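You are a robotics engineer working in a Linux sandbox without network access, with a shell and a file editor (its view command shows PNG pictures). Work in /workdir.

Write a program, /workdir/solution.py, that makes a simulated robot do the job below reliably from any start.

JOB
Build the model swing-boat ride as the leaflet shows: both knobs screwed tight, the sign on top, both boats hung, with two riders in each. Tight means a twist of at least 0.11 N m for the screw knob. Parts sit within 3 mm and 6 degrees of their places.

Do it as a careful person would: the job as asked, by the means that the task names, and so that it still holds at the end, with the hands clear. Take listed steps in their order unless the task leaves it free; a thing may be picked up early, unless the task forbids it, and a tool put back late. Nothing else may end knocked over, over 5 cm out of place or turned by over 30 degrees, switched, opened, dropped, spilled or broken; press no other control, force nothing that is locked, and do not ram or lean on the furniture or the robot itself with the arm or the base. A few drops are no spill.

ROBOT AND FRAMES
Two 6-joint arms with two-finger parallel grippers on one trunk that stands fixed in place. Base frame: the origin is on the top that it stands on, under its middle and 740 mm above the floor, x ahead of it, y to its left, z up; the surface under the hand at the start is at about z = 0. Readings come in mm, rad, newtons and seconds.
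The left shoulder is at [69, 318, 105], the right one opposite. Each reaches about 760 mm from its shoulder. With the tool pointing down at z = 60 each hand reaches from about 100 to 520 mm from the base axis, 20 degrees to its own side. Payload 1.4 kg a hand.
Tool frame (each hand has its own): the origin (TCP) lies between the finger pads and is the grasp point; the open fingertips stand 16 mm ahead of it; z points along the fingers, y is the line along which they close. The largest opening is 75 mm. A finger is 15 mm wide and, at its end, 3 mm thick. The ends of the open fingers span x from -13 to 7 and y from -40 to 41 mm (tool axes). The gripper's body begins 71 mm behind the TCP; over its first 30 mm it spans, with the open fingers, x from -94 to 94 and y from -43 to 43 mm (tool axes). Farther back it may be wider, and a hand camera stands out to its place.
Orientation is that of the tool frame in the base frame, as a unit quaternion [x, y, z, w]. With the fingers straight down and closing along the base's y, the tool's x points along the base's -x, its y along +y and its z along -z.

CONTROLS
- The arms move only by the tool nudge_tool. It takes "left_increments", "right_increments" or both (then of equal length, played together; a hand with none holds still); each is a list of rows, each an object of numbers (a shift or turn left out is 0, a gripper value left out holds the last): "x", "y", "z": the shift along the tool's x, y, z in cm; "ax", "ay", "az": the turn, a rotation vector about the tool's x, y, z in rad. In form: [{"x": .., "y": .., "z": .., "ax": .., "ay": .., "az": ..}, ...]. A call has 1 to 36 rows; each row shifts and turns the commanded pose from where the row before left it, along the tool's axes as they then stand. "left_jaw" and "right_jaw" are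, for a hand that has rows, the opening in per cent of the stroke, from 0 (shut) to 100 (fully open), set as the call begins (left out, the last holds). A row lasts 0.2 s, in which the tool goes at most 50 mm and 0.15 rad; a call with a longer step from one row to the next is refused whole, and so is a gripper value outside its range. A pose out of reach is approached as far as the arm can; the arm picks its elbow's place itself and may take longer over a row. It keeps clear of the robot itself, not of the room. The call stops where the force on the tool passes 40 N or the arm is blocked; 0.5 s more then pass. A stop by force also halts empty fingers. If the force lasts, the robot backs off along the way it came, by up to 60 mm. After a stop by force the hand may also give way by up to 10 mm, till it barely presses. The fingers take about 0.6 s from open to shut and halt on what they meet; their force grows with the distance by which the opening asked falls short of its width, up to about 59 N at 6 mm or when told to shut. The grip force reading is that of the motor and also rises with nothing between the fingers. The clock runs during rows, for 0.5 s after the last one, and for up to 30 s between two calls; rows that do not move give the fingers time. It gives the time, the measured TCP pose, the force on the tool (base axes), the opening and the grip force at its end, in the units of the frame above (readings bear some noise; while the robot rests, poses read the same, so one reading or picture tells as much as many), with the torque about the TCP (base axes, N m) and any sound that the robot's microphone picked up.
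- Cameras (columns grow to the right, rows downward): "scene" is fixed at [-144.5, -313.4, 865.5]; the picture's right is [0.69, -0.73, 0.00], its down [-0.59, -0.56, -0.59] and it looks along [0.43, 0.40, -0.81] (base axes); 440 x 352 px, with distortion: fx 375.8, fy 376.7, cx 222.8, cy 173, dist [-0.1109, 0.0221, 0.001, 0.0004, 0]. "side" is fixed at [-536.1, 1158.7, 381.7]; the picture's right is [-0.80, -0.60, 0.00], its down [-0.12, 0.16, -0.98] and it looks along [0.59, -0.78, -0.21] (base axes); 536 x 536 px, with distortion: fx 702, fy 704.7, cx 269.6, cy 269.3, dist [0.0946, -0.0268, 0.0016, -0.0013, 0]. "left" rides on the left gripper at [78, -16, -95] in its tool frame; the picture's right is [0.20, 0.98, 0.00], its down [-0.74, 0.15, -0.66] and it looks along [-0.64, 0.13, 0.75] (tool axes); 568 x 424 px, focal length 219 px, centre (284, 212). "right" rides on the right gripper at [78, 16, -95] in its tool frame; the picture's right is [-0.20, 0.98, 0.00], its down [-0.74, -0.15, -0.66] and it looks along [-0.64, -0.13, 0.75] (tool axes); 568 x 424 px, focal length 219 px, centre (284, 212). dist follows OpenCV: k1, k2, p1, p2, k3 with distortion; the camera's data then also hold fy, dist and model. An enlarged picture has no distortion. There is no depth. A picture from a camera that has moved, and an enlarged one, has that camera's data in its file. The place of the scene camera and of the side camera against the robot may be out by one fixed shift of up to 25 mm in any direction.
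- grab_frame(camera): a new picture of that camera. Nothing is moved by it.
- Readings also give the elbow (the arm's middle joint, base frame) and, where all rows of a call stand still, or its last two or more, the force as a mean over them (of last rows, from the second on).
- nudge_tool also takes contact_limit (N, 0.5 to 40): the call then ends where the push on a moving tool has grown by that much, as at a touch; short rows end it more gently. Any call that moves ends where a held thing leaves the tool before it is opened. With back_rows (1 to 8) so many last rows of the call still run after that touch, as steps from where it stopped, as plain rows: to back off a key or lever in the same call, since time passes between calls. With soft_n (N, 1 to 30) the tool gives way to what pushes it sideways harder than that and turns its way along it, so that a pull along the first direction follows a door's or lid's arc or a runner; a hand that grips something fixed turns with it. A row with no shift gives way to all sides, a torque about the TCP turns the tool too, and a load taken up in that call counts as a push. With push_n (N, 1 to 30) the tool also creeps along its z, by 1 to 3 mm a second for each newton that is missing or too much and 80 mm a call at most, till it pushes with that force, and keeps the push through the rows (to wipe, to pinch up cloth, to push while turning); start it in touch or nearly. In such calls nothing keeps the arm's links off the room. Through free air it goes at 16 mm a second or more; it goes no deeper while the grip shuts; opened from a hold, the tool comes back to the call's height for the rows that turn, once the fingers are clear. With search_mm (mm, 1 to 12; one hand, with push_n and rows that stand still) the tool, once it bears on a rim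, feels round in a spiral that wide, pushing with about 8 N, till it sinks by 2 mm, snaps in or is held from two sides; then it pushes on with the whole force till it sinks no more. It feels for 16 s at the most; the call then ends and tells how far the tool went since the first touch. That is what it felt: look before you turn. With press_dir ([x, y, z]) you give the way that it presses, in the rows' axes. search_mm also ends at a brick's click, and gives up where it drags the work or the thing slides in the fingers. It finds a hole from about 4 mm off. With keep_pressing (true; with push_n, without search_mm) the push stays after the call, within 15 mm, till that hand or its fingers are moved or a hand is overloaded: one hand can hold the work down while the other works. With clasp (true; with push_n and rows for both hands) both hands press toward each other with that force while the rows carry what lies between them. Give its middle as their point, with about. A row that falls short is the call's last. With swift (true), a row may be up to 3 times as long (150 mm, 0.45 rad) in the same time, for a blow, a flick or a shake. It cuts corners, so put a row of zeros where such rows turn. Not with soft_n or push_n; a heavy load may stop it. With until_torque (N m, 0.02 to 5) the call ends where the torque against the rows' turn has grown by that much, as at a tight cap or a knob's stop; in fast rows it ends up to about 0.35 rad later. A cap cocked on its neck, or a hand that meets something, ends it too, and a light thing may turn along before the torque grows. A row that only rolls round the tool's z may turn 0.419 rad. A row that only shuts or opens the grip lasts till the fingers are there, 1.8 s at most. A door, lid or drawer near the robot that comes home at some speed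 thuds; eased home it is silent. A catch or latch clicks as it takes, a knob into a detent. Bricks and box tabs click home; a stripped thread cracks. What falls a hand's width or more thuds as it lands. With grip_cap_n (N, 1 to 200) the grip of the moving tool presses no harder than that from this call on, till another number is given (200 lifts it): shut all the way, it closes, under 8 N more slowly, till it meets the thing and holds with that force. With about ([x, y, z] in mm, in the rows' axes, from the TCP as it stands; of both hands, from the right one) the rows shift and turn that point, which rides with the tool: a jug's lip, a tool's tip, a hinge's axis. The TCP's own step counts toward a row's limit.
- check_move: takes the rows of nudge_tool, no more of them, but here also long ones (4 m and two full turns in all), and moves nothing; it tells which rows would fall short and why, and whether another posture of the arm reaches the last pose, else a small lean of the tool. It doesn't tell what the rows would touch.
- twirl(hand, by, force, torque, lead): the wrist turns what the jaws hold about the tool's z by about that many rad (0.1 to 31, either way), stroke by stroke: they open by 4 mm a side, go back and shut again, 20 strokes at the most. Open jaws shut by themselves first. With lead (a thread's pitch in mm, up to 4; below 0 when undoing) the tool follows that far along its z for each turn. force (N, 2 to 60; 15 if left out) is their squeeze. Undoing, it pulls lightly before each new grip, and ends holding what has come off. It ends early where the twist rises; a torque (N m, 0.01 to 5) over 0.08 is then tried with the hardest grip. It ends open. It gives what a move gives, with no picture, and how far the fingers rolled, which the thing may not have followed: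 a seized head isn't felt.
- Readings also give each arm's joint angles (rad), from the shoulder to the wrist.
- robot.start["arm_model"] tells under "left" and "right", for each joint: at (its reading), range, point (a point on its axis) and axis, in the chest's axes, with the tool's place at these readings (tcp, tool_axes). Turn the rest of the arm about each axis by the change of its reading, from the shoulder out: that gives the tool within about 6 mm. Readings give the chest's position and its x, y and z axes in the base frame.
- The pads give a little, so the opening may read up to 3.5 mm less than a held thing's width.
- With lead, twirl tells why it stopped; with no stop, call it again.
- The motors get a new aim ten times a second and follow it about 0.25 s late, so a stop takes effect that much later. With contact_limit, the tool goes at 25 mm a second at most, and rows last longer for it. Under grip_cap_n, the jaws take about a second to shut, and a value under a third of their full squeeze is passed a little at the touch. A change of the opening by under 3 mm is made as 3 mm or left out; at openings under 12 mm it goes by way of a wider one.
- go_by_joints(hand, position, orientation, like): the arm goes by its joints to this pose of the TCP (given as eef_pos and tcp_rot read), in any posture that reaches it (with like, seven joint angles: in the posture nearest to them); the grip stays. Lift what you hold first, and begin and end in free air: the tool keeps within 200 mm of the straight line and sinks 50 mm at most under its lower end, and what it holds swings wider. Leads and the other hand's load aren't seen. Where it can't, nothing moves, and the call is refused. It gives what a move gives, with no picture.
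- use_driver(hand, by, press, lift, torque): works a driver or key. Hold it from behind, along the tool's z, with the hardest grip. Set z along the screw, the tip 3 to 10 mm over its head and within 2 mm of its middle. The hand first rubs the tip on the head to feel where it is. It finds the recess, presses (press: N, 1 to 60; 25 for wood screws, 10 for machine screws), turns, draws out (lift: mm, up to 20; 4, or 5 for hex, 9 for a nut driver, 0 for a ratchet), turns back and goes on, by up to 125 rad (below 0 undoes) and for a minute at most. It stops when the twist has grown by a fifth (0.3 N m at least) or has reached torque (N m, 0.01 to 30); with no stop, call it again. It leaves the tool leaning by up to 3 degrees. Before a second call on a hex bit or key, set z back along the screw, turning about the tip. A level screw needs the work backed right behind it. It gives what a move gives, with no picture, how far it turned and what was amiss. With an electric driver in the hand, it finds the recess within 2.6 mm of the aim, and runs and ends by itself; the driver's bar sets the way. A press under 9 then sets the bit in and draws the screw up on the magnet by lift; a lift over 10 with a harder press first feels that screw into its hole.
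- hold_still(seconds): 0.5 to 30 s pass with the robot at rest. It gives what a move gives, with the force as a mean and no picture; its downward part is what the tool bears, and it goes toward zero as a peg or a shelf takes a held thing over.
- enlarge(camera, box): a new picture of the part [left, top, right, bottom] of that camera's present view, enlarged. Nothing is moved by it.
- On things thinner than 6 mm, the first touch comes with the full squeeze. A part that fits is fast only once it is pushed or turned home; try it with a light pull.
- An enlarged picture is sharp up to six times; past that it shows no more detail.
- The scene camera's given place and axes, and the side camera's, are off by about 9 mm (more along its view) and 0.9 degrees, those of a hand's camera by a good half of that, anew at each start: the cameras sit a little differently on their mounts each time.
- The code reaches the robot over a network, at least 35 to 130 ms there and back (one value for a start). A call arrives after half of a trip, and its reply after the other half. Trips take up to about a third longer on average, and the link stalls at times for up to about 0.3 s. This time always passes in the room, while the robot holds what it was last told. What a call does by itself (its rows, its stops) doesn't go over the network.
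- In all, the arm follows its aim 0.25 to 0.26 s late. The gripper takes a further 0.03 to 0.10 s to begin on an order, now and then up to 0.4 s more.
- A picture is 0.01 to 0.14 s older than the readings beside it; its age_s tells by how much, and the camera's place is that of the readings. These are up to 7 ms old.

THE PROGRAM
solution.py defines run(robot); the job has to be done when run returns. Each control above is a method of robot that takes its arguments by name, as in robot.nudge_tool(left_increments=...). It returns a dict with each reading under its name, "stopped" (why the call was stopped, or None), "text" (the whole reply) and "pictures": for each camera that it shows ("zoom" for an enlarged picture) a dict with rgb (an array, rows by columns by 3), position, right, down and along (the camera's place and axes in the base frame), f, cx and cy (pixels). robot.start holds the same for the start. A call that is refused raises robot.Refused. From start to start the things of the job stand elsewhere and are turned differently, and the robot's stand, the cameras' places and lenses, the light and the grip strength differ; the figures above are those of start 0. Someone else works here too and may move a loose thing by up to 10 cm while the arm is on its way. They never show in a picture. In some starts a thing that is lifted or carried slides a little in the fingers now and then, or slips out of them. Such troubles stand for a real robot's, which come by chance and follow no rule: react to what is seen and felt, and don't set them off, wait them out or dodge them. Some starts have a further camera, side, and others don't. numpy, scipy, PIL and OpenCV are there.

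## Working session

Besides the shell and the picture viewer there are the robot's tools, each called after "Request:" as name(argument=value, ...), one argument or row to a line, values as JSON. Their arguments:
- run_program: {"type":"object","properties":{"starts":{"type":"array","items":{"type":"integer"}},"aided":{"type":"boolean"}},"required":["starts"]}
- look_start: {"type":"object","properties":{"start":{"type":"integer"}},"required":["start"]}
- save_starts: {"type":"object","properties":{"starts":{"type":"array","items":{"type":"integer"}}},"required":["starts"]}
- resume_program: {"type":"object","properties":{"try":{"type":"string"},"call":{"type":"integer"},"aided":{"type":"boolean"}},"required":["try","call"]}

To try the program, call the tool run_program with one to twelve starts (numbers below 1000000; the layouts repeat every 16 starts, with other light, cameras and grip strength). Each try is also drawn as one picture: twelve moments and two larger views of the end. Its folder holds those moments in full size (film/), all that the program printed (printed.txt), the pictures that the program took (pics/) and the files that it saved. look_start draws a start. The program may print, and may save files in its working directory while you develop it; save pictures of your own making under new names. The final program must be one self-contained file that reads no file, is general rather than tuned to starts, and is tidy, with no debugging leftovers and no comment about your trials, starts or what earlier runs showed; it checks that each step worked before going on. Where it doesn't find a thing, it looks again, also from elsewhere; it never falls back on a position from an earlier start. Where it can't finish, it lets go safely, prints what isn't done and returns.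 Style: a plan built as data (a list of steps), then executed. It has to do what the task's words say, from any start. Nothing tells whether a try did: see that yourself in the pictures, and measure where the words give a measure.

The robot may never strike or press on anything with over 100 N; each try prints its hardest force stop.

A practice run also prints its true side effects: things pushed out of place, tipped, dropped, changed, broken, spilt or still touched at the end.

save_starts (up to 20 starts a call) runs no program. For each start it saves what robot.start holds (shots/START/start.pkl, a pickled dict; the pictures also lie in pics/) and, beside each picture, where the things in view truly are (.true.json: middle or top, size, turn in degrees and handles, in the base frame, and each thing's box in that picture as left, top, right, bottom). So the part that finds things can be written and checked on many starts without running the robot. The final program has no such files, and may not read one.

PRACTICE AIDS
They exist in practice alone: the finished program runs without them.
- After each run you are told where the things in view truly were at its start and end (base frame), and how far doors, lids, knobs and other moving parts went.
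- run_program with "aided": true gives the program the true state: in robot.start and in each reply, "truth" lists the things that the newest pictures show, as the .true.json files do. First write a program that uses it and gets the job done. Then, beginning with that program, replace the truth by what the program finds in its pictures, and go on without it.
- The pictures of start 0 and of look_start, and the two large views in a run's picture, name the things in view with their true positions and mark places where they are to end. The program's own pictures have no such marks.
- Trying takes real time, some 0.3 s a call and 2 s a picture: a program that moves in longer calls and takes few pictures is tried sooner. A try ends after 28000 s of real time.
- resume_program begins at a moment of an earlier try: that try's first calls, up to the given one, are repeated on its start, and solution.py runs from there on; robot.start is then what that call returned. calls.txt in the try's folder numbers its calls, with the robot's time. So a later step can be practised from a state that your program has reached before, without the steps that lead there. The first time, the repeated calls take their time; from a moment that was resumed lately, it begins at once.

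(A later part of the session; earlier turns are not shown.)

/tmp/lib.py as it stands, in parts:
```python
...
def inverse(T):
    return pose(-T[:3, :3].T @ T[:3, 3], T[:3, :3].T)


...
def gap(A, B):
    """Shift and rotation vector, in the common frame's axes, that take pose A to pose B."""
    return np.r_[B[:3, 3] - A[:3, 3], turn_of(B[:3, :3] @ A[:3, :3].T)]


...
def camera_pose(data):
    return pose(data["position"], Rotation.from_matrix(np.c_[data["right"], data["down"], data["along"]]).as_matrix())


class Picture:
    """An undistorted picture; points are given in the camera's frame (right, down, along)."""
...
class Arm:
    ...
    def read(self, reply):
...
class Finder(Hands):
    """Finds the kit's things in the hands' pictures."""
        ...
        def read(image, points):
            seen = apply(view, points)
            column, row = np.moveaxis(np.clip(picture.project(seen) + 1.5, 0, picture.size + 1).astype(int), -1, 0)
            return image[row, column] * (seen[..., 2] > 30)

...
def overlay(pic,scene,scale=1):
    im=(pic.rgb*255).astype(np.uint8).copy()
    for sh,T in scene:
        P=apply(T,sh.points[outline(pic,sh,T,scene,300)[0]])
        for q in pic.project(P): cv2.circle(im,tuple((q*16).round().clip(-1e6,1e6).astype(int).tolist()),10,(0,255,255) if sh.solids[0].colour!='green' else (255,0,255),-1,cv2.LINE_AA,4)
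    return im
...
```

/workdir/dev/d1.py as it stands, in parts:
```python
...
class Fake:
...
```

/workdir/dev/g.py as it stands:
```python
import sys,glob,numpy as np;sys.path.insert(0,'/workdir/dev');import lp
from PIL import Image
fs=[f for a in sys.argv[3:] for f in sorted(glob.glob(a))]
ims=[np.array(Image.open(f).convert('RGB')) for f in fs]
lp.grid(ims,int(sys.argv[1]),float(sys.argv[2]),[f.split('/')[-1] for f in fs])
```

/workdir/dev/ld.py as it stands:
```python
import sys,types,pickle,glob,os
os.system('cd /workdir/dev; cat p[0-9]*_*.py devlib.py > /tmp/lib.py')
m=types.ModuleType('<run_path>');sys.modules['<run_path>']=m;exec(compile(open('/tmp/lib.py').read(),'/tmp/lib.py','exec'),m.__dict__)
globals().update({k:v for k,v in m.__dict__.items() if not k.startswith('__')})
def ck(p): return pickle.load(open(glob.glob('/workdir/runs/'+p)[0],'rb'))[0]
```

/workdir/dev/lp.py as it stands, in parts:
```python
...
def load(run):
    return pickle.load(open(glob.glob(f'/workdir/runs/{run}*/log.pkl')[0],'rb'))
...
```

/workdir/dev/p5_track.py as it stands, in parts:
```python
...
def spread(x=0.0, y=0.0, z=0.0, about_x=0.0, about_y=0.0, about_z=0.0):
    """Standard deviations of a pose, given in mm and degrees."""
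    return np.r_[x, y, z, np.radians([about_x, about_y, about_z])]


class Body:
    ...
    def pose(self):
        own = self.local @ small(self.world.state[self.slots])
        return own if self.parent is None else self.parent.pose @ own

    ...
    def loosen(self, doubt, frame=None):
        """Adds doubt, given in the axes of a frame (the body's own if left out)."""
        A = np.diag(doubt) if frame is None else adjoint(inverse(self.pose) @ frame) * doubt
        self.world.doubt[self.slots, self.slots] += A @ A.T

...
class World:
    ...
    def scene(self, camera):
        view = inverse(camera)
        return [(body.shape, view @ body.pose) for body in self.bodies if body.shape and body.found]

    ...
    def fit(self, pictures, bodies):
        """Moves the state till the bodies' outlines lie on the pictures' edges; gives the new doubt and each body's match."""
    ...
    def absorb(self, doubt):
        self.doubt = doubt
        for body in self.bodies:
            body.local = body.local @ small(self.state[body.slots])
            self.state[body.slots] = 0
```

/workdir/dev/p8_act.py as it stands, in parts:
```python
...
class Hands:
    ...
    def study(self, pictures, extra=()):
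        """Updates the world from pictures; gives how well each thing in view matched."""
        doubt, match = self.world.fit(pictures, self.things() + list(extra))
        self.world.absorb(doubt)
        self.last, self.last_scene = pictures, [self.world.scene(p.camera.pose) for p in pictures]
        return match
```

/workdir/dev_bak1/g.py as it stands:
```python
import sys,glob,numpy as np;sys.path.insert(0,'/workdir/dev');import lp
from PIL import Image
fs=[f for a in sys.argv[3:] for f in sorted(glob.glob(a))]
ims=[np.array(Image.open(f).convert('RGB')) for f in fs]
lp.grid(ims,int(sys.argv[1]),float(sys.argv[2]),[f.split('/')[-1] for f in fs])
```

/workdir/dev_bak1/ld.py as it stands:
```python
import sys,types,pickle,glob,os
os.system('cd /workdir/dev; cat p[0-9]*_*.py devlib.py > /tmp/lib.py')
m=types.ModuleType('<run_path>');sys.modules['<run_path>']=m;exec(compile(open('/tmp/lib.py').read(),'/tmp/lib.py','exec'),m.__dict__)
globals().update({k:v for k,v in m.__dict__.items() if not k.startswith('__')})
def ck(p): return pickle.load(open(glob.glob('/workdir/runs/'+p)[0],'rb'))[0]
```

```bash
cd /workdir/dev; export OMP_NUM_THREADS=1; python3 d1.py v 0 2 2>&1 | cut -c1-420; python3 g.py 3 1 /tmp/d0_[1-7].jpg /tmp/d2_[1-2].jpg
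```

```text
  left finger:0.96 finger:0.44 
       board(28, -1)0.69/0.43 frame(27, 17)0.51/0.79 frame(67, 24)0.25/0.53 frame(38, 11)0.34/0.50 beam(52, 0)0.52/0.44 knob(45, 0)0.88/0.62 sign(655, 75)0.33/0.72 sign(654, 77)0.35/0.48 sign(558, -12)0.34/0.44
  left board:0.24 frame:0.11 knob:0.07 finger:0.75 finger:0.71 
       base(43, 2)0.44/1.00 base(66, 2)0.42/0.66 base(94, -89)0.42/0.51 base(134, -81)0.31/0.35 board(107, -86)0.70/0.48 frame(34, 11)0.76/0.60 boat(259, -45)0.07/0.91 boat(180, -79)0.03/0.90 boat(161, -12)0.15/0.87 boat(94, 126)0.06/0.85 sign(122, -1)0.00/1.00 sign(221, 8)0.32/1.00 sign(688, -50)0.00/1.00 sign(197, 8)0.31/1.00
  left board:0.10 board:0.10 frame:0.00 frame:0.06 knob:0.00 finger:0.82 finger:0.69 
       base(33, -1)0.66/0.98 boat(71, 124)0.05/0.88 boat(17, 3)0.06/0.85 boat(45, -171)0.41/0.71 boat(55, 4)0.49/0.63 knob(34, 0)0.95/0.84 sign(176, -70)0.19/1.00 sign(210, -10)0.04/1.00 sign(263, -65)0.00/1.00 sign(267, -5)0.00/1.00 rider(43, 0)0.48/0.46 rider(43, 0)0.36/0.40 rider(48, 0)0.25/0.33
  left base:0.24 board:0.00 board:0.01 frame:0.00 frame:0.03 finger:0.84 finger:0.63 
       boat(57, -179)0.37/0.72 boat(403, -68)0.05/0.62 boat(18, -55)0.22/0.61 boat(76, 93)0.07/0.49 sign(196, -60)0.08/1.00 sign(211, -15)0.00/1.00 sign(225, -35)0.00/1.00 sign(234, -25)0.00/1.00 rider(42, 0)0.82/0.53 rider(40, 0)0.73/0.48 rider(39, 0)0.73/0.45 rider(39, 0)0.60/0.33
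  right base:0.25 board:0.46 board:0.18 beam:0.24 knob:0.00 knob:0.00 rider:0.15 rider:0.21 rider:0.30 rider:0.07 finger:0.62 finger:0.82 
       boat(140, 43)0.11/0.43 boat(11, 179)0.46/0.38 boat(40, -109)0.07/0.31 boat(54, -167)0.22/0.30 sign(176, 35)0.00/1.00 sign(167, -15)0.00/1.00 sign(190, 25)0.00/1.00 sign(525, -21)0.24/1.00
  right base:0.37 board:0.56 board:0.01 beam:0.23 knob:0.00 knob:0.00 rider:0.10 rider:0.32 rider:0.33 rider:0.09 finger:0.44 finger:0.74 
       boat(119, 122)0.10/0.58 boat(28, 0)0.11/0.42 boat(107, -165)0.11/0.39 sign(171, 35)0.00/1.00 sign(148, -15)0.00/1.00 sign(171, 15)0.00/1.00 sign(149, -15)0.00/1.00
  right board:0.11 finger:0.57 finger:0.70 
       boat(14, -2)0.41/0.43 boat(125, 173)0.04/0.35 sign(292, -13)0.28/0.96 sign(159, 85)0.00/0.89 sign(181, -35)0.00/0.89 sign(361, -25)0.00/0.86
0 9 12 base(10, 1) board(55, 0) board(103, -86) frame(35, 16) frame(26, 12) beam(53, 0) knob(46, 0) knob(24, 0) rider(22, 0) rider(22, 0) rider(22, 0) rider(22, 0)
  left finger:0.70 finger:0.20 
       board(41, 3)0.78/0.40 frame(41, 9)0.48/0.95 frame(114, 26)0.19/0.74 frame(10, 8)0.47/0.68 knob(21, 0)0.45/0.39 sign(612, 56)0.05/0.79 sign(674, 64)0.15/0.74 sign(580, 77)0.00/0.43
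  left board:0.61 finger:0.56 finger:0.49 
       base(72, 0)0.33/1.00 base(44, 2)0.28/0.72 base(171, -41)0.04/0.54 base(95, 26)0.14/0.53 frame(56, -1)0.10/0.86 frame(9, 12)0.51/0.82 frame(44, -4)0.53/0.76 knob(22, 0)0.48/0.51 knob(34, 0)0.60/0.41 sign(675, 83)0.40/0.76 sign(660, 5)0.28/0.70 sign(631, 71)0.03/0.58 sign(666, -52)0.00/0.55
  left board:0.40 frame:0.09 frame:0.09 knob:0.66 finger:0.66 finger:0.58 
       base(53, -5)0.26/1.00 base(153, 47)0.04/0.56 base(28, -4)0.28/0.40 board(108, -79)0.22/0.75 board(84, -14)0.60/0.58 beam(305, 2)0.08/0.32 boat(155, 175)0.20/0.78 boat(27, 165)0.18/0.75 boat(229, 159)0.14/0.75 boat(100, -11)0.10/0.72 knob(33, 0)0.74/0.57 sign(393, -58)0.00/1.00 sign(415, -14)0.00/1.00 sign(417, 86)0.00/1.00 sign(693, 84)0.00/1.00
  left board:0.19 board:0.16 frame:0.06 frame:0.01 knob:0.76 knob:0.80 finger:0.50 finger:0.52 
       base(41, -5)0.51/1.00 boat(183, -34)0.15/0.85 boat(136, 152)0.21/0.81 boat(77, 173)0.20/0.81 boat(221, 68)0.02/0.71 sign(205, -31)0.05/1.00 sign(310, -33)0.00/1.00 sign(332, -35)0.01/1.00 sign(353, -43)0.00/1.00 rider(33, 0)0.78/0.32
  right base:0.29 board:0.31 board:0.08 frame:0.88 frame:0.90 knob:0.23 knob:0.35 rider:0.78 finger:0.83 finger:0.87 
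       beam(61, -5)0.47/0.69 beam(91, -4)0.64/0.53 boat(42, -6)0.72/0.58 boat(56, 177)0.17/0.36 sign(167, -66)0.04/1.00 sign(202, 27)0.00/1.00 sign(479, -10)0.40/1.00 sign(475, -23)0.10/1.00 rider(22, 0)0.74/0.51 rider(30, 0)0.69/0.46
  right base:0.22 board:0.77 board:0.05 frame:0.80 beam:0.44 boat:0.75 knob:0.24 knob:0.28 rider:0.66 rider:0.57 rider:0.54 finger:0.87 finger:0.85 
       boat(115, 86)0.12/0.61 boat(31, -172)0.15/0.36 sign(167, 27)0.00/1.00 sign(154, -13)0.00/1.00 sign(184, 27)0.00/1.00 sign(174, -33)0.00/1.00 rider(26, 0)0.55/0.34
  right base:0.06 board:0.09 boat:0.75 rider:0.67 finger:0.82 finger:0.93 
       boat(30, 176)0.63/0.46 sign(253, 79)0.24/1.00 sign(279, -6)0.23/1.00 sign(310, -79)0.21/1.00 sign(266, -10)0.03/1.00
2 8 14 base(36, -4) board(70, -1) board(51, -12) frame(40, 7) frame(35, -4) beam(58, -4) boat(34, -4) boat(30, 176) knob(21, 0) knob(26, 0) rider(21, 0) rider(18, 0) rider(24, 0) rider(28, 0)
```

View /tmp/m.png

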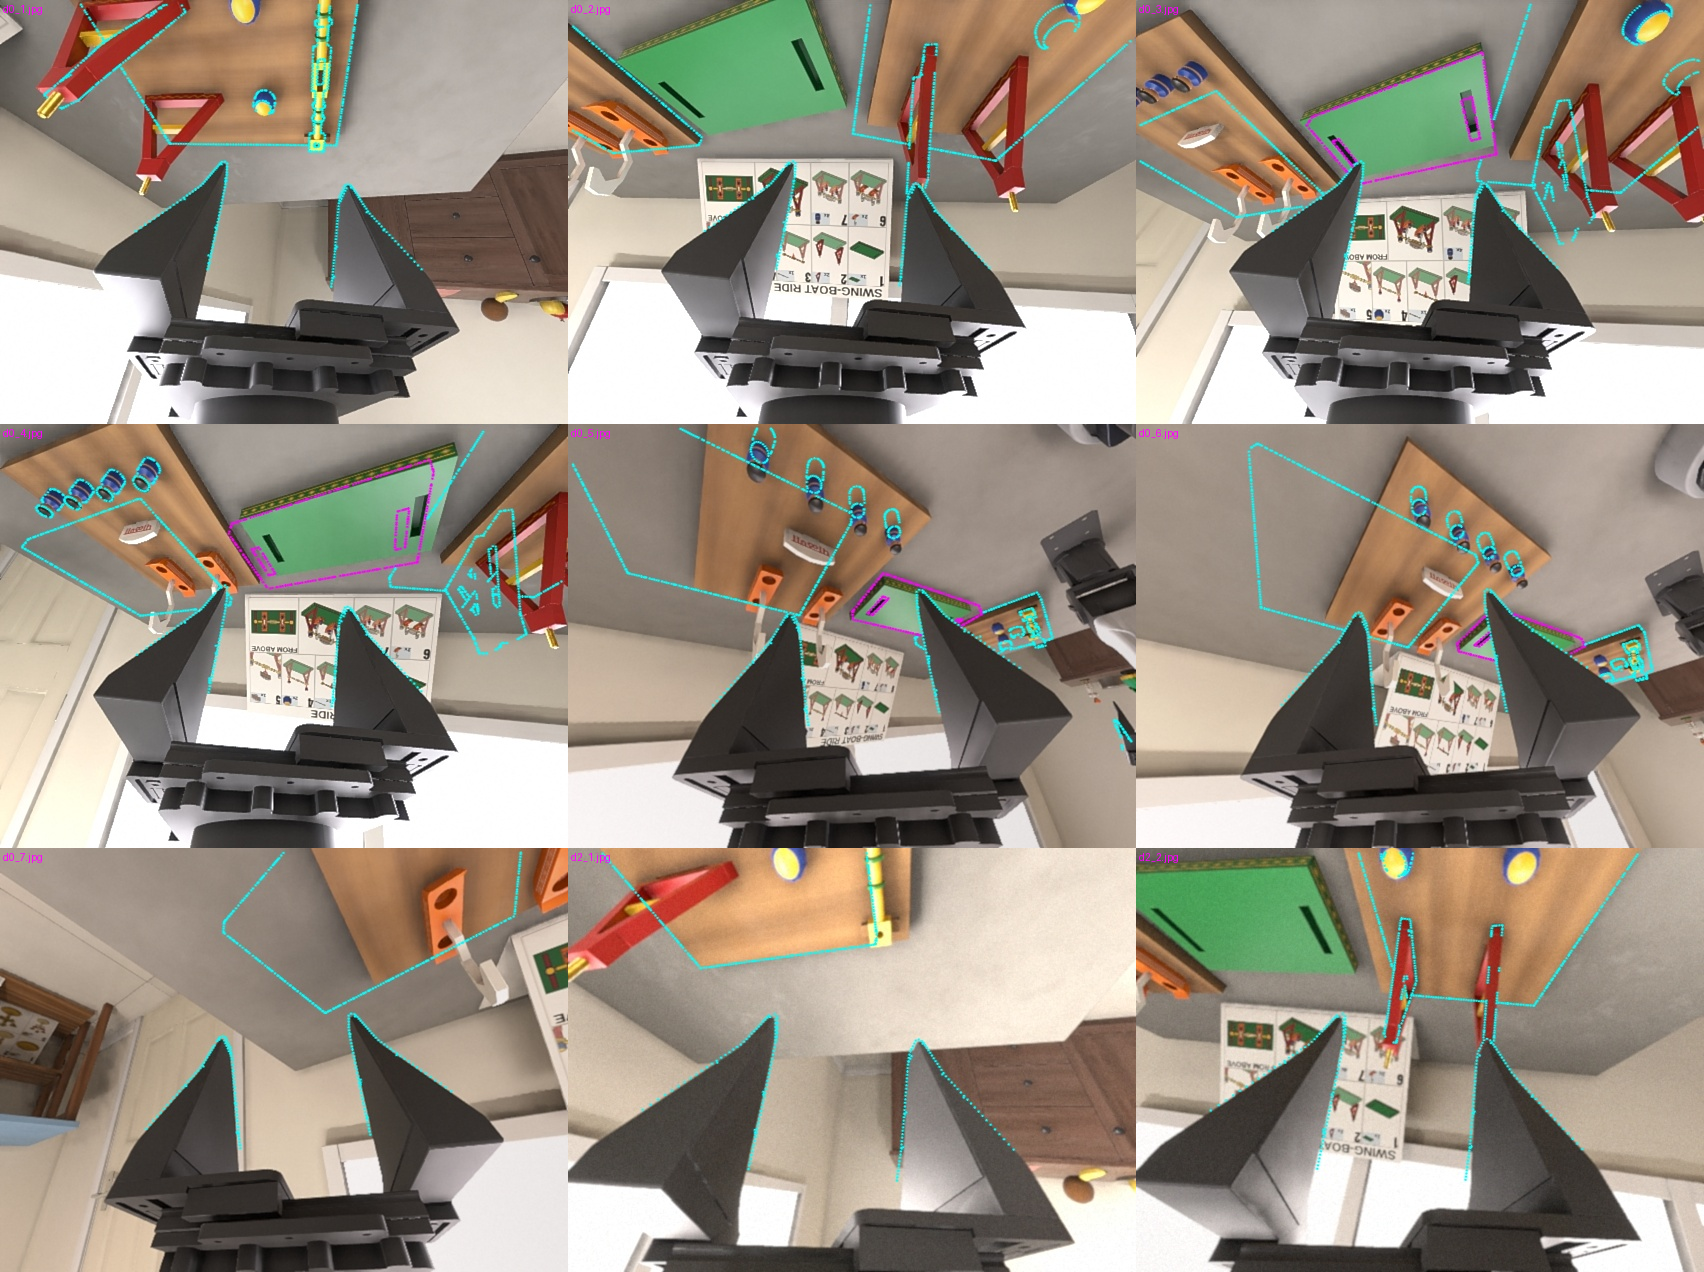

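```bash
cd /workdir/dev; export OMP_NUM_THREADS=1; cat > /tmp/c.py <<'E'
exec(open('/workdir/dev/ld.py').read())
ims=[]
for d in range(16):
    log=pickle.load(open(glob.glob(f'/workdir/runs/03[89]_start{d}/log.pkl')[0],'rb'))
    st=log[0][2];o=[]
    for n in('left','right'):
        p=st['pictures'][n];T=pose(st[n+'_eef_pos'],Rotation.from_quat(st[n+'_tcp_rot']).as_matrix());M=inverse(T)@camera_pose(p)
        o.append(f"{p['rgb'].shape} f{p['f']:.0f} {p['cx']},{p['cy']} {M[:3,3].round(0)} {M[:3,2].round(2)} {[k for k in p if k not in('rgb','position','right','down','along','f','cx','cy')]}")
    g=[r['pictures'][kw['camera']] for name,kw,r in log if name=='grab_frame']
    print(d,*o,g[0]['f'],g[0]['rgb'].shape)
    cv2.imwrite(f'/tmp/s{d:02d}.jpg',g[2]['rgb'][...,::-1])
E
python3 /tmp/c.py; python3 g.py 4 0.8 /tmp/s[01][0-9].jpg
```

```text
0 (424, 568, 3) f219 284.0,212.0 [ 78. -16. -95.] [-0.64  0.13  0.75] ['age_s'] (424, 568, 3) f219 284.0,212.0 [ 77.  14. -95.] [-0.64 -0.13  0.75] ['age_s'] 219.2 (424, 568, 3)
1 (424, 568, 3) f219 284.0,212.0 [ 78. -16. -95.] [-0.64  0.13  0.75] ['age_s'] (424, 568, 3) f219 284.0,212.0 [ 76.  16. -95.] [-0.64 -0.13  0.75] ['age_s'] 219.2 (424, 568, 3)
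2 (424, 568, 3) f219 284.0,212.0 [ 78. -16. -95.] [-0.64  0.13  0.75] ['age_s'] (424, 568, 3) f219 284.0,212.0 [ 80.  17. -95.] [-0.64 -0.13  0.75] ['age_s'] 219.2 (424, 568, 3)
3 (424, 568, 3) f219 284.0,212.0 [ 79. -16. -94.] [-0.64  0.13  0.75] ['age_s'] (424, 568, 3) f219 284.0,212.0 [ 79.  17. -95.] [-0.64 -0.13  0.75] ['age_s'] 219.2 (424, 568, 3)
4 (424, 568, 3) f219 284.0,212.0 [ 78. -16. -95.] [-0.64  0.13  0.75] ['age_s'] (424, 568, 3) f219 284.0,212.0 [ 79.  17. -95.] [-0.64 -0.13  0.76] ['age_s'] 219.2 (424, 568, 3)
5 (424, 568, 3) f219 284.0,212.0 [ 78. -16. -95.] [-0.64  0.13  0.75] ['age_s'] (424, 568, 3) f219 284.0,212.0 [ 79.  15. -95.] [-0.64 -0.13  0.75] ['age_s'] 219.2 (424, 568, 3)
6 (424, 568, 3) f219 284.0,212.0 [ 78. -16. -95.] [-0.64  0.13  0.75] ['age_s'] (424, 568, 3) f219 284.0,212.0 [ 78.  18. -95.] [-0.64 -0.13  0.76] ['age_s'] 219.2 (424, 568, 3)
7 (424, 568, 3) f219 284.0,212.0 [ 78. -16. -95.] [-0.64  0.13  0.75] ['age_s'] (424, 568, 3) f219 284.0,212.0 [ 79.  16. -95.] [-0.64 -0.13  0.76] ['age_s'] 219.2 (424, 568, 3)
8 (424, 568, 3) f219 284.0,212.0 [ 78. -16. -95.] [-0.64  0.13  0.75] ['age_s'] (424, 568, 3) f219 284.0,212.0 [ 77.  15. -95.] [-0.64 -0.13  0.75] ['age_s'] 219.2 (424, 568, 3)
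9 (424, 568, 3) f219 284.0,212.0 [ 78. -16. -95.] [-0.64  0.13  0.75] ['age_s'] (424, 568, 3) f219 284.0,212.0 [ 79.  15. -95.] [-0.64 -0.13  0.75] ['age_s'] 219.2 (424, 568, 3)
10 (424, 568, 3) f219 284.0,212.0 [ 78. -16. -95.] [-0.64  0.13  0.75] ['age_s'] (424, 568, 3) f219 284.0,212.0 [ 79.  17. -95.] [-0.64 -0.13  0.75] ['age_s'] 219.2 (424, 568, 3)
11 (424, 568, 3) f219 284.0,212.0 [ 78. -16. -95.] [-0.64  0.13  0.75] ['age_s'] (424, 568, 3) f219 284.0,212.0 [ 78.  14. -95.] [-0.64 -0.13  0.75] ['age_s'] 219.2 (424, 568, 3)
12 (424, 568, 3) f219 284.0,212.0 [ 78. -16. -95.] [-0.64  0.13  0.75] ['age_s'] (424, 568, 3) f219 284.0,212.0 [ 77.  18. -95.] [-0.64 -0.13  0.75] ['age_s'] 219.2 (424, 568, 3)
13 (424, 568, 3) f219 284.0,212.0 [ 77. -16. -95.] [-0.64  0.13  0.75] ['age_s'] (424, 568, 3) f219 284.0,212.0 [ 77.  17. -95.] [-0.64 -0.13  0.75] ['age_s'] 219.2 (424, 568, 3)
14 (424, 568, 3) f219 284.0,212.0 [ 77. -16. -95.] [-0.64  0.13  0.76] ['age_s'] (424, 568, 3) f219 284.0,212.0 [ 76.  16. -95.] [-0.64 -0.13  0.75] ['age_s'] 219.2 (424, 568, 3)
15 (424, 568, 3) f219 284.0,212.0 [ 78. -16. -95.] [-0.64  0.13  0.76] ['age_s'] (424, 568, 3) f219 284.0,212.0 [ 79.  14. -95.] [-0.64 -0.13  0.75] ['age_s'] 219.2 (424, 568, 3)
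```

View /tmp/m.png

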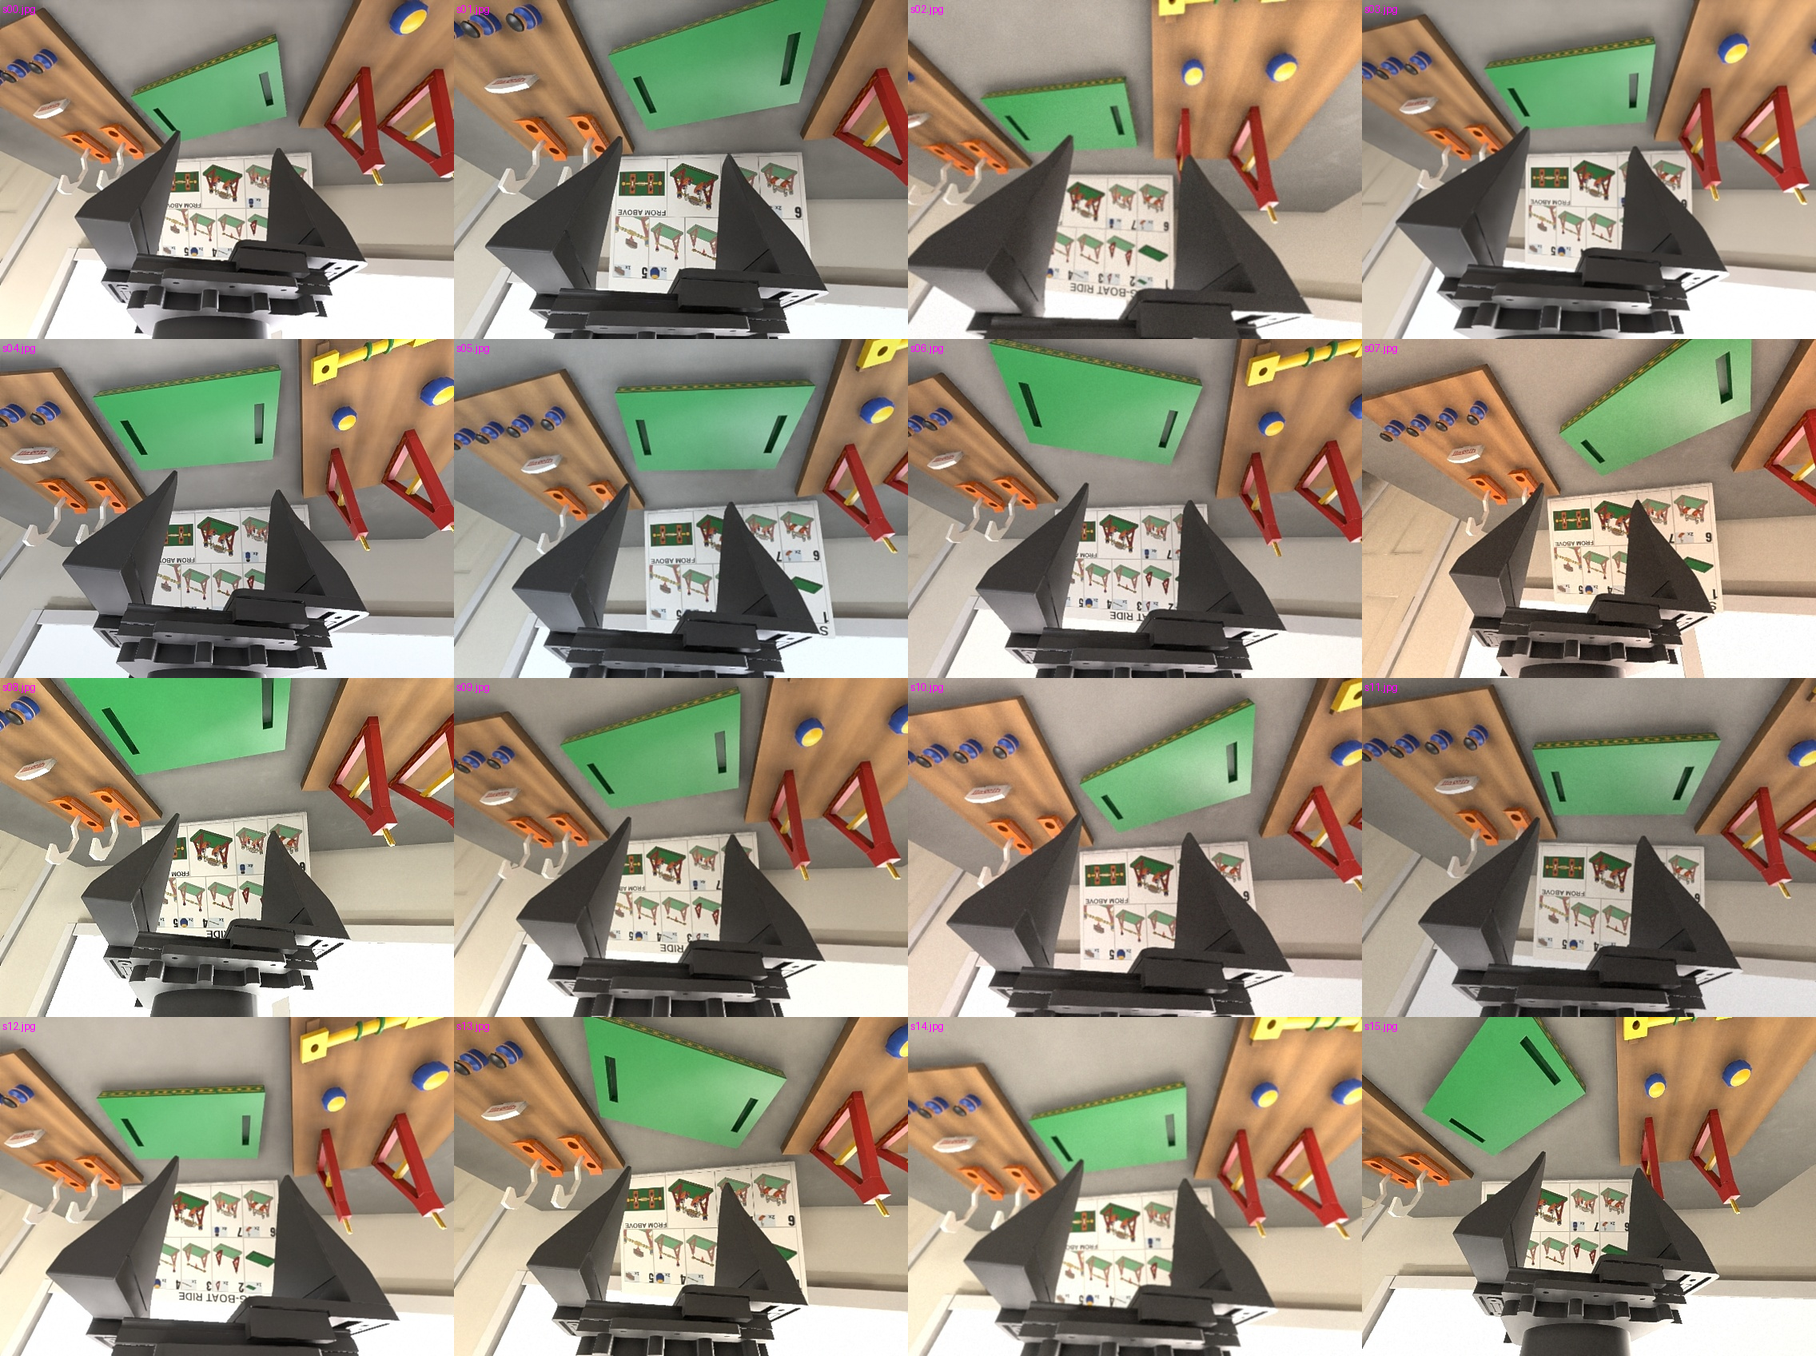

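```bash
cd /workdir/dev; export OMP_NUM_THREADS=1; cat > d2.py <<'E'
exec(open('/workdir/dev/d1.py').read().split("if __name__")[0])
for d in range(16):
    log=pickle.load(open(glob.glob(f'/workdir/runs/03[89]_start{d}/log.pkl')[0],'rb'));B=Finder(Fake(log[0][2]));W=B.world;o=[]
    for a in B.arms: a.camera.loosen(spread(3,3,8));a.nominal=a.camera.local.copy()
    done=set()
    for name,kw,r in log:
        if 'left_eef_pos' in r:
            for a in B.arms:a.read(r)
        if name=='grab_frame':
            a=B.arms[kw['camera']=='right'];p=Picture(r['pictures'][a.name],a.camera)
            if a not in done:
                res=[];s0=W.state.copy()
                for z in (-20,-10,0,10,20):
                    W.state=s0.copy();W.state[a.camera.slots][2]=z
                    D,m=W.fit([p],a.fingers);res.append((np.mean(list(m.values())),W.state.copy(),D))
                o.append(f'\n  {a.name} {np.array([x[0] for x in res])}')
                _,W.state,D=max(res,key=lambda x:x[0]);W.absorb(D);done.add(a)
                B.last_scene=[W.scene(a.camera.pose)];cv2.imwrite(f'/tmp/f{d:02d}{a.name}.jpg',overlay(p,B.last_scene[0])[120:,:,::-1])
            else: m=B.study([p],a.fingers)
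            o.append(f'{np.mean(list(m.values())):.2f} {gap(np.eye(4),inverse(a.nominal)@a.camera.local)[:3].round(1)}')
    print(d,*o)
E
python3 d2.py; python3 g.py 4 0.85 /tmp/f[01][0-9]left.jpg
```

```text
0 
  left [0.66 0.69 0.69 0.7  0.72] 0.72 [-2.1  6.3 -2.4] 0.76 [-1.5  6.5 -2.6] 0.84 [-1.1  6.6 -2.8] 0.81 [-0.9  6.7 -3. ] 
  right [0.73 0.79 0.81 0.92 0.91] 0.91 [-0.1  0.8  3. ] 0.87 [-0.1  0.7  2.7] 0.87 [-0.   0.7  2.5]
1 
  left [0.39 0.47 0.48 0.49 0.65] 0.65 [ 2.  -0.1  6.1] 0.74 [ 2.2 -0.6  6.2] 0.70 [ 2.3 -0.6  6. ] 0.68 [ 2.2 -0.6  5.9] 
  right [0.58 0.67 0.75 0.77 0.86] 0.86 [ 1.1 -4.9  1.9] 0.75 [ 0.9 -5.   1.6] 0.77 [ 1.  -5.   1.5]
2 
  left [0.51 0.44 0.48 0.57 0.59] 0.59 [ 0.3 -1.  17.9] 0.72 [ 0.4 -0.7 17.9] 0.83 [ 0.4 -0.7 17.5] 0.78 [ 0.5 -0.7 17.6] 
  right [0.86 0.86 0.86 0.86 0.88] 0.88 [ 8.5  0.6 -0.7] 0.85 [ 8.   0.7 -1.1] 0.91 [ 8.1  0.6 -1.3]
3 
  left [0.6  0.62 0.7  0.54 0.27] 0.27 [3.4 6.7 5.9] 0.74 [4.1 7.  5.7] 0.82 [4.1 7.1 5.3] 0.81 [4.2 7.1 5.2] 
  right [0.61 0.84 0.84 0.87 0.89] 0.89 [ 3.7  2.3 -5.5] 0.86 [ 3.5  2.3 -6. ] 0.91 [ 3.4  2.2 -6.3]
4 
  left [0.66 0.71 0.7  0.71 0.72] 0.72 [-1.1  2.8  1. ] 0.77 [-1.   2.7  0.8] 0.83 [-0.7  2.8  0.6] 0.85 [-0.6  2.8  0.5] 
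  right [0.73 0.73 0.79 0.89 0.91] 0.91 [ 1.9  2.2 -7.5] 0.89 [ 1.6  2.4 -8. ] 0.91 [ 1.6  2.4 -8.2]
5 
  left [0.5  0.54 0.56 0.65 0.66] 0.66 [-0.3 -5.5  0.2] 0.70 [-0.3 -5.7 -0.1] 0.64 [-0.1 -5.7 -0.4] 0.62 [ 0.1 -5.9 -0.5] 
  right [0.55 0.62 0.72 0.83 0.88] 0.88 [-0.7  0.4 -8.6] 0.84 [-1.   0.4 -9.2] 0.78 [-1.1  0.4 -9.5]
6 
  left [0.68 0.7  0.7  0.71 0.73] 0.73 [-3.7 -4.3  2.2] 0.78 [-3.3 -4.1  1.9] 0.84 [-3.2 -4.1  1.7] 0.80 [-3.2 -4.1  1.6] 
  right [0.79 0.82 0.85 0.85 0.85] 0.85 [1.8 1.5 1.9] 0.92 [1.7 1.4 1.6] 0.91 [1.6 1.3 1.4]
7 
  left [0.68 0.73 0.75 0.75 0.55] 0.55 [-0.7 -3.4 -9.6] 0.67 [-0.4 -3.4 -9.9] 0.79 [ -0.4  -3.4 -10. ] 0.84 [ -0.4  -3.4 -10. ] 
  right [0.76 0.78 0.83 0.86 0.93] 0.93 [-4.8  1.3 -5.6] 0.89 [-5.1  1.1 -5.9] 0.85 [-5.   1.  -6.2]
8 
  left [0.63 0.63 0.63 0.58 0.56] 0.56 [-0.1  1.6 -4.3] 0.65 [-0.2  2.8 -6.5] 0.78 [ 0.3  2.9 -7.1] 0.81 [ 0.7  2.9 -7.4] 
  right [0.71 0.71 0.77 0.8  0.83] 0.83 [ -6.7   3.8 -13. ] 0.81 [ -6.6   3.6 -13.4] 0.76 [ -6.5   3.6 -13.7]
9 
  left [0.66 0.68 0.7  0.72 0.72] 0.72 [-1.7 -2.2  1.4] 0.83 [-1.5 -2.1  1.2] 0.82 [-1.4 -2.1  1.1] 0.80 [-1.2 -2.1  1.1] 
  right [0.76 0.75 0.81 0.86 0.88] 0.88 [ 2.   2.3 -0. ] 0.86 [ 2.   2.4 -0.4] 0.89 [ 1.9  2.4 -0.6]
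10 
  left [0.68 0.68 0.68 0.71 0.74] 0.74 [-1.6 -0.4  9.4] 0.79 [-1.4 -0.3  9. ] 0.81 [-1.4 -0.3  8.9] 0.81 [-1.4 -0.4  8.9] 
  right [0.7  0.69 0.75 0.83 0.86] 0.86 [1.2 2.5 0.1] 0.83 [ 1.   2.5 -0.3] 0.84 [ 0.8  2.5 -0.5]
11 
  left [0.56 0.55 0.59 0.61 0.62] 0.62 [-2.2 -2.1  3.9] 0.78 [-2.7 -2.2  3.5] 0.74 [-2.8 -2.2  3.4] 0.70 [-2.7 -2.3  3.4] 
  right [0.68 0.73 0.84 0.85 0.83] 0.83 [-0.  -4.1  6.1] 0.86 [-0.  -4.1  5.9] 0.87 [ 0.1 -4.1  5.9]
12 
  left [0.64 0.65 0.66 0.71 0.69] 0.69 [-4.4 -3.  10.4] 0.80 [-3.8 -2.8 10.2] 0.87 [-3.7 -2.8 10.1] 0.81 [-3.7 -2.8 10. ] 
  right [0.75 0.71 0.79 0.83 0.87] 0.87 [ -2.7  -3.6 -10.8] 0.85 [ -3.3  -3.6 -11.3] 0.89 [ -3.   -3.8 -11.5]
13 
  left [0.52 0.63 0.65 0.7  0.28] 0.28 [ 0.8 -7.4 -6.6] 0.76 [ 1.1 -7.8 -6.9] 0.75 [ 1.3 -7.7 -7.2] 0.67 [ 1.4 -7.7 -7.4] 
  right [0.63 0.74 0.8  0.85 0.86] 0.86 [-2.7 -2.4  2.5] 0.84 [-2.4 -2.6  2.3] 0.86 [-2.2 -2.6  2.1]
14 
  left [0.49 0.51 0.56 0.58 0.7 ] 0.70 [-0.4 -3.2  1.2] 0.68 [ 0.  -3.1  0.8] 0.72 [ 0.1 -3.   0.5] 0.72 [ 0.2 -3.   0.4] 
  right [0.71 0.78 0.85 0.87 0.86] 0.86 [ 1.2 -1.5 -3.1] 0.83 [ 1.5 -1.6 -3.6] 0.89 [ 1.5 -1.6 -3.8]
15 
  left [0.66 0.64 0.64 0.61 0.6 ] 0.60 [-2.6  3.3 -7.2] 0.86 [-2.4  3.8 -8.8] 0.78 [-2.1  3.9 -9.1] 0.83 [-2.   3.9 -9.2] 
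  right [0.7  0.71 0.77 0.8  0.8 ] 0.80 [1.6 0.2 0.2] 0.86 [ 1.3  0.2 -0.2] 0.87 [ 1.1  0.1 -0.4]
```

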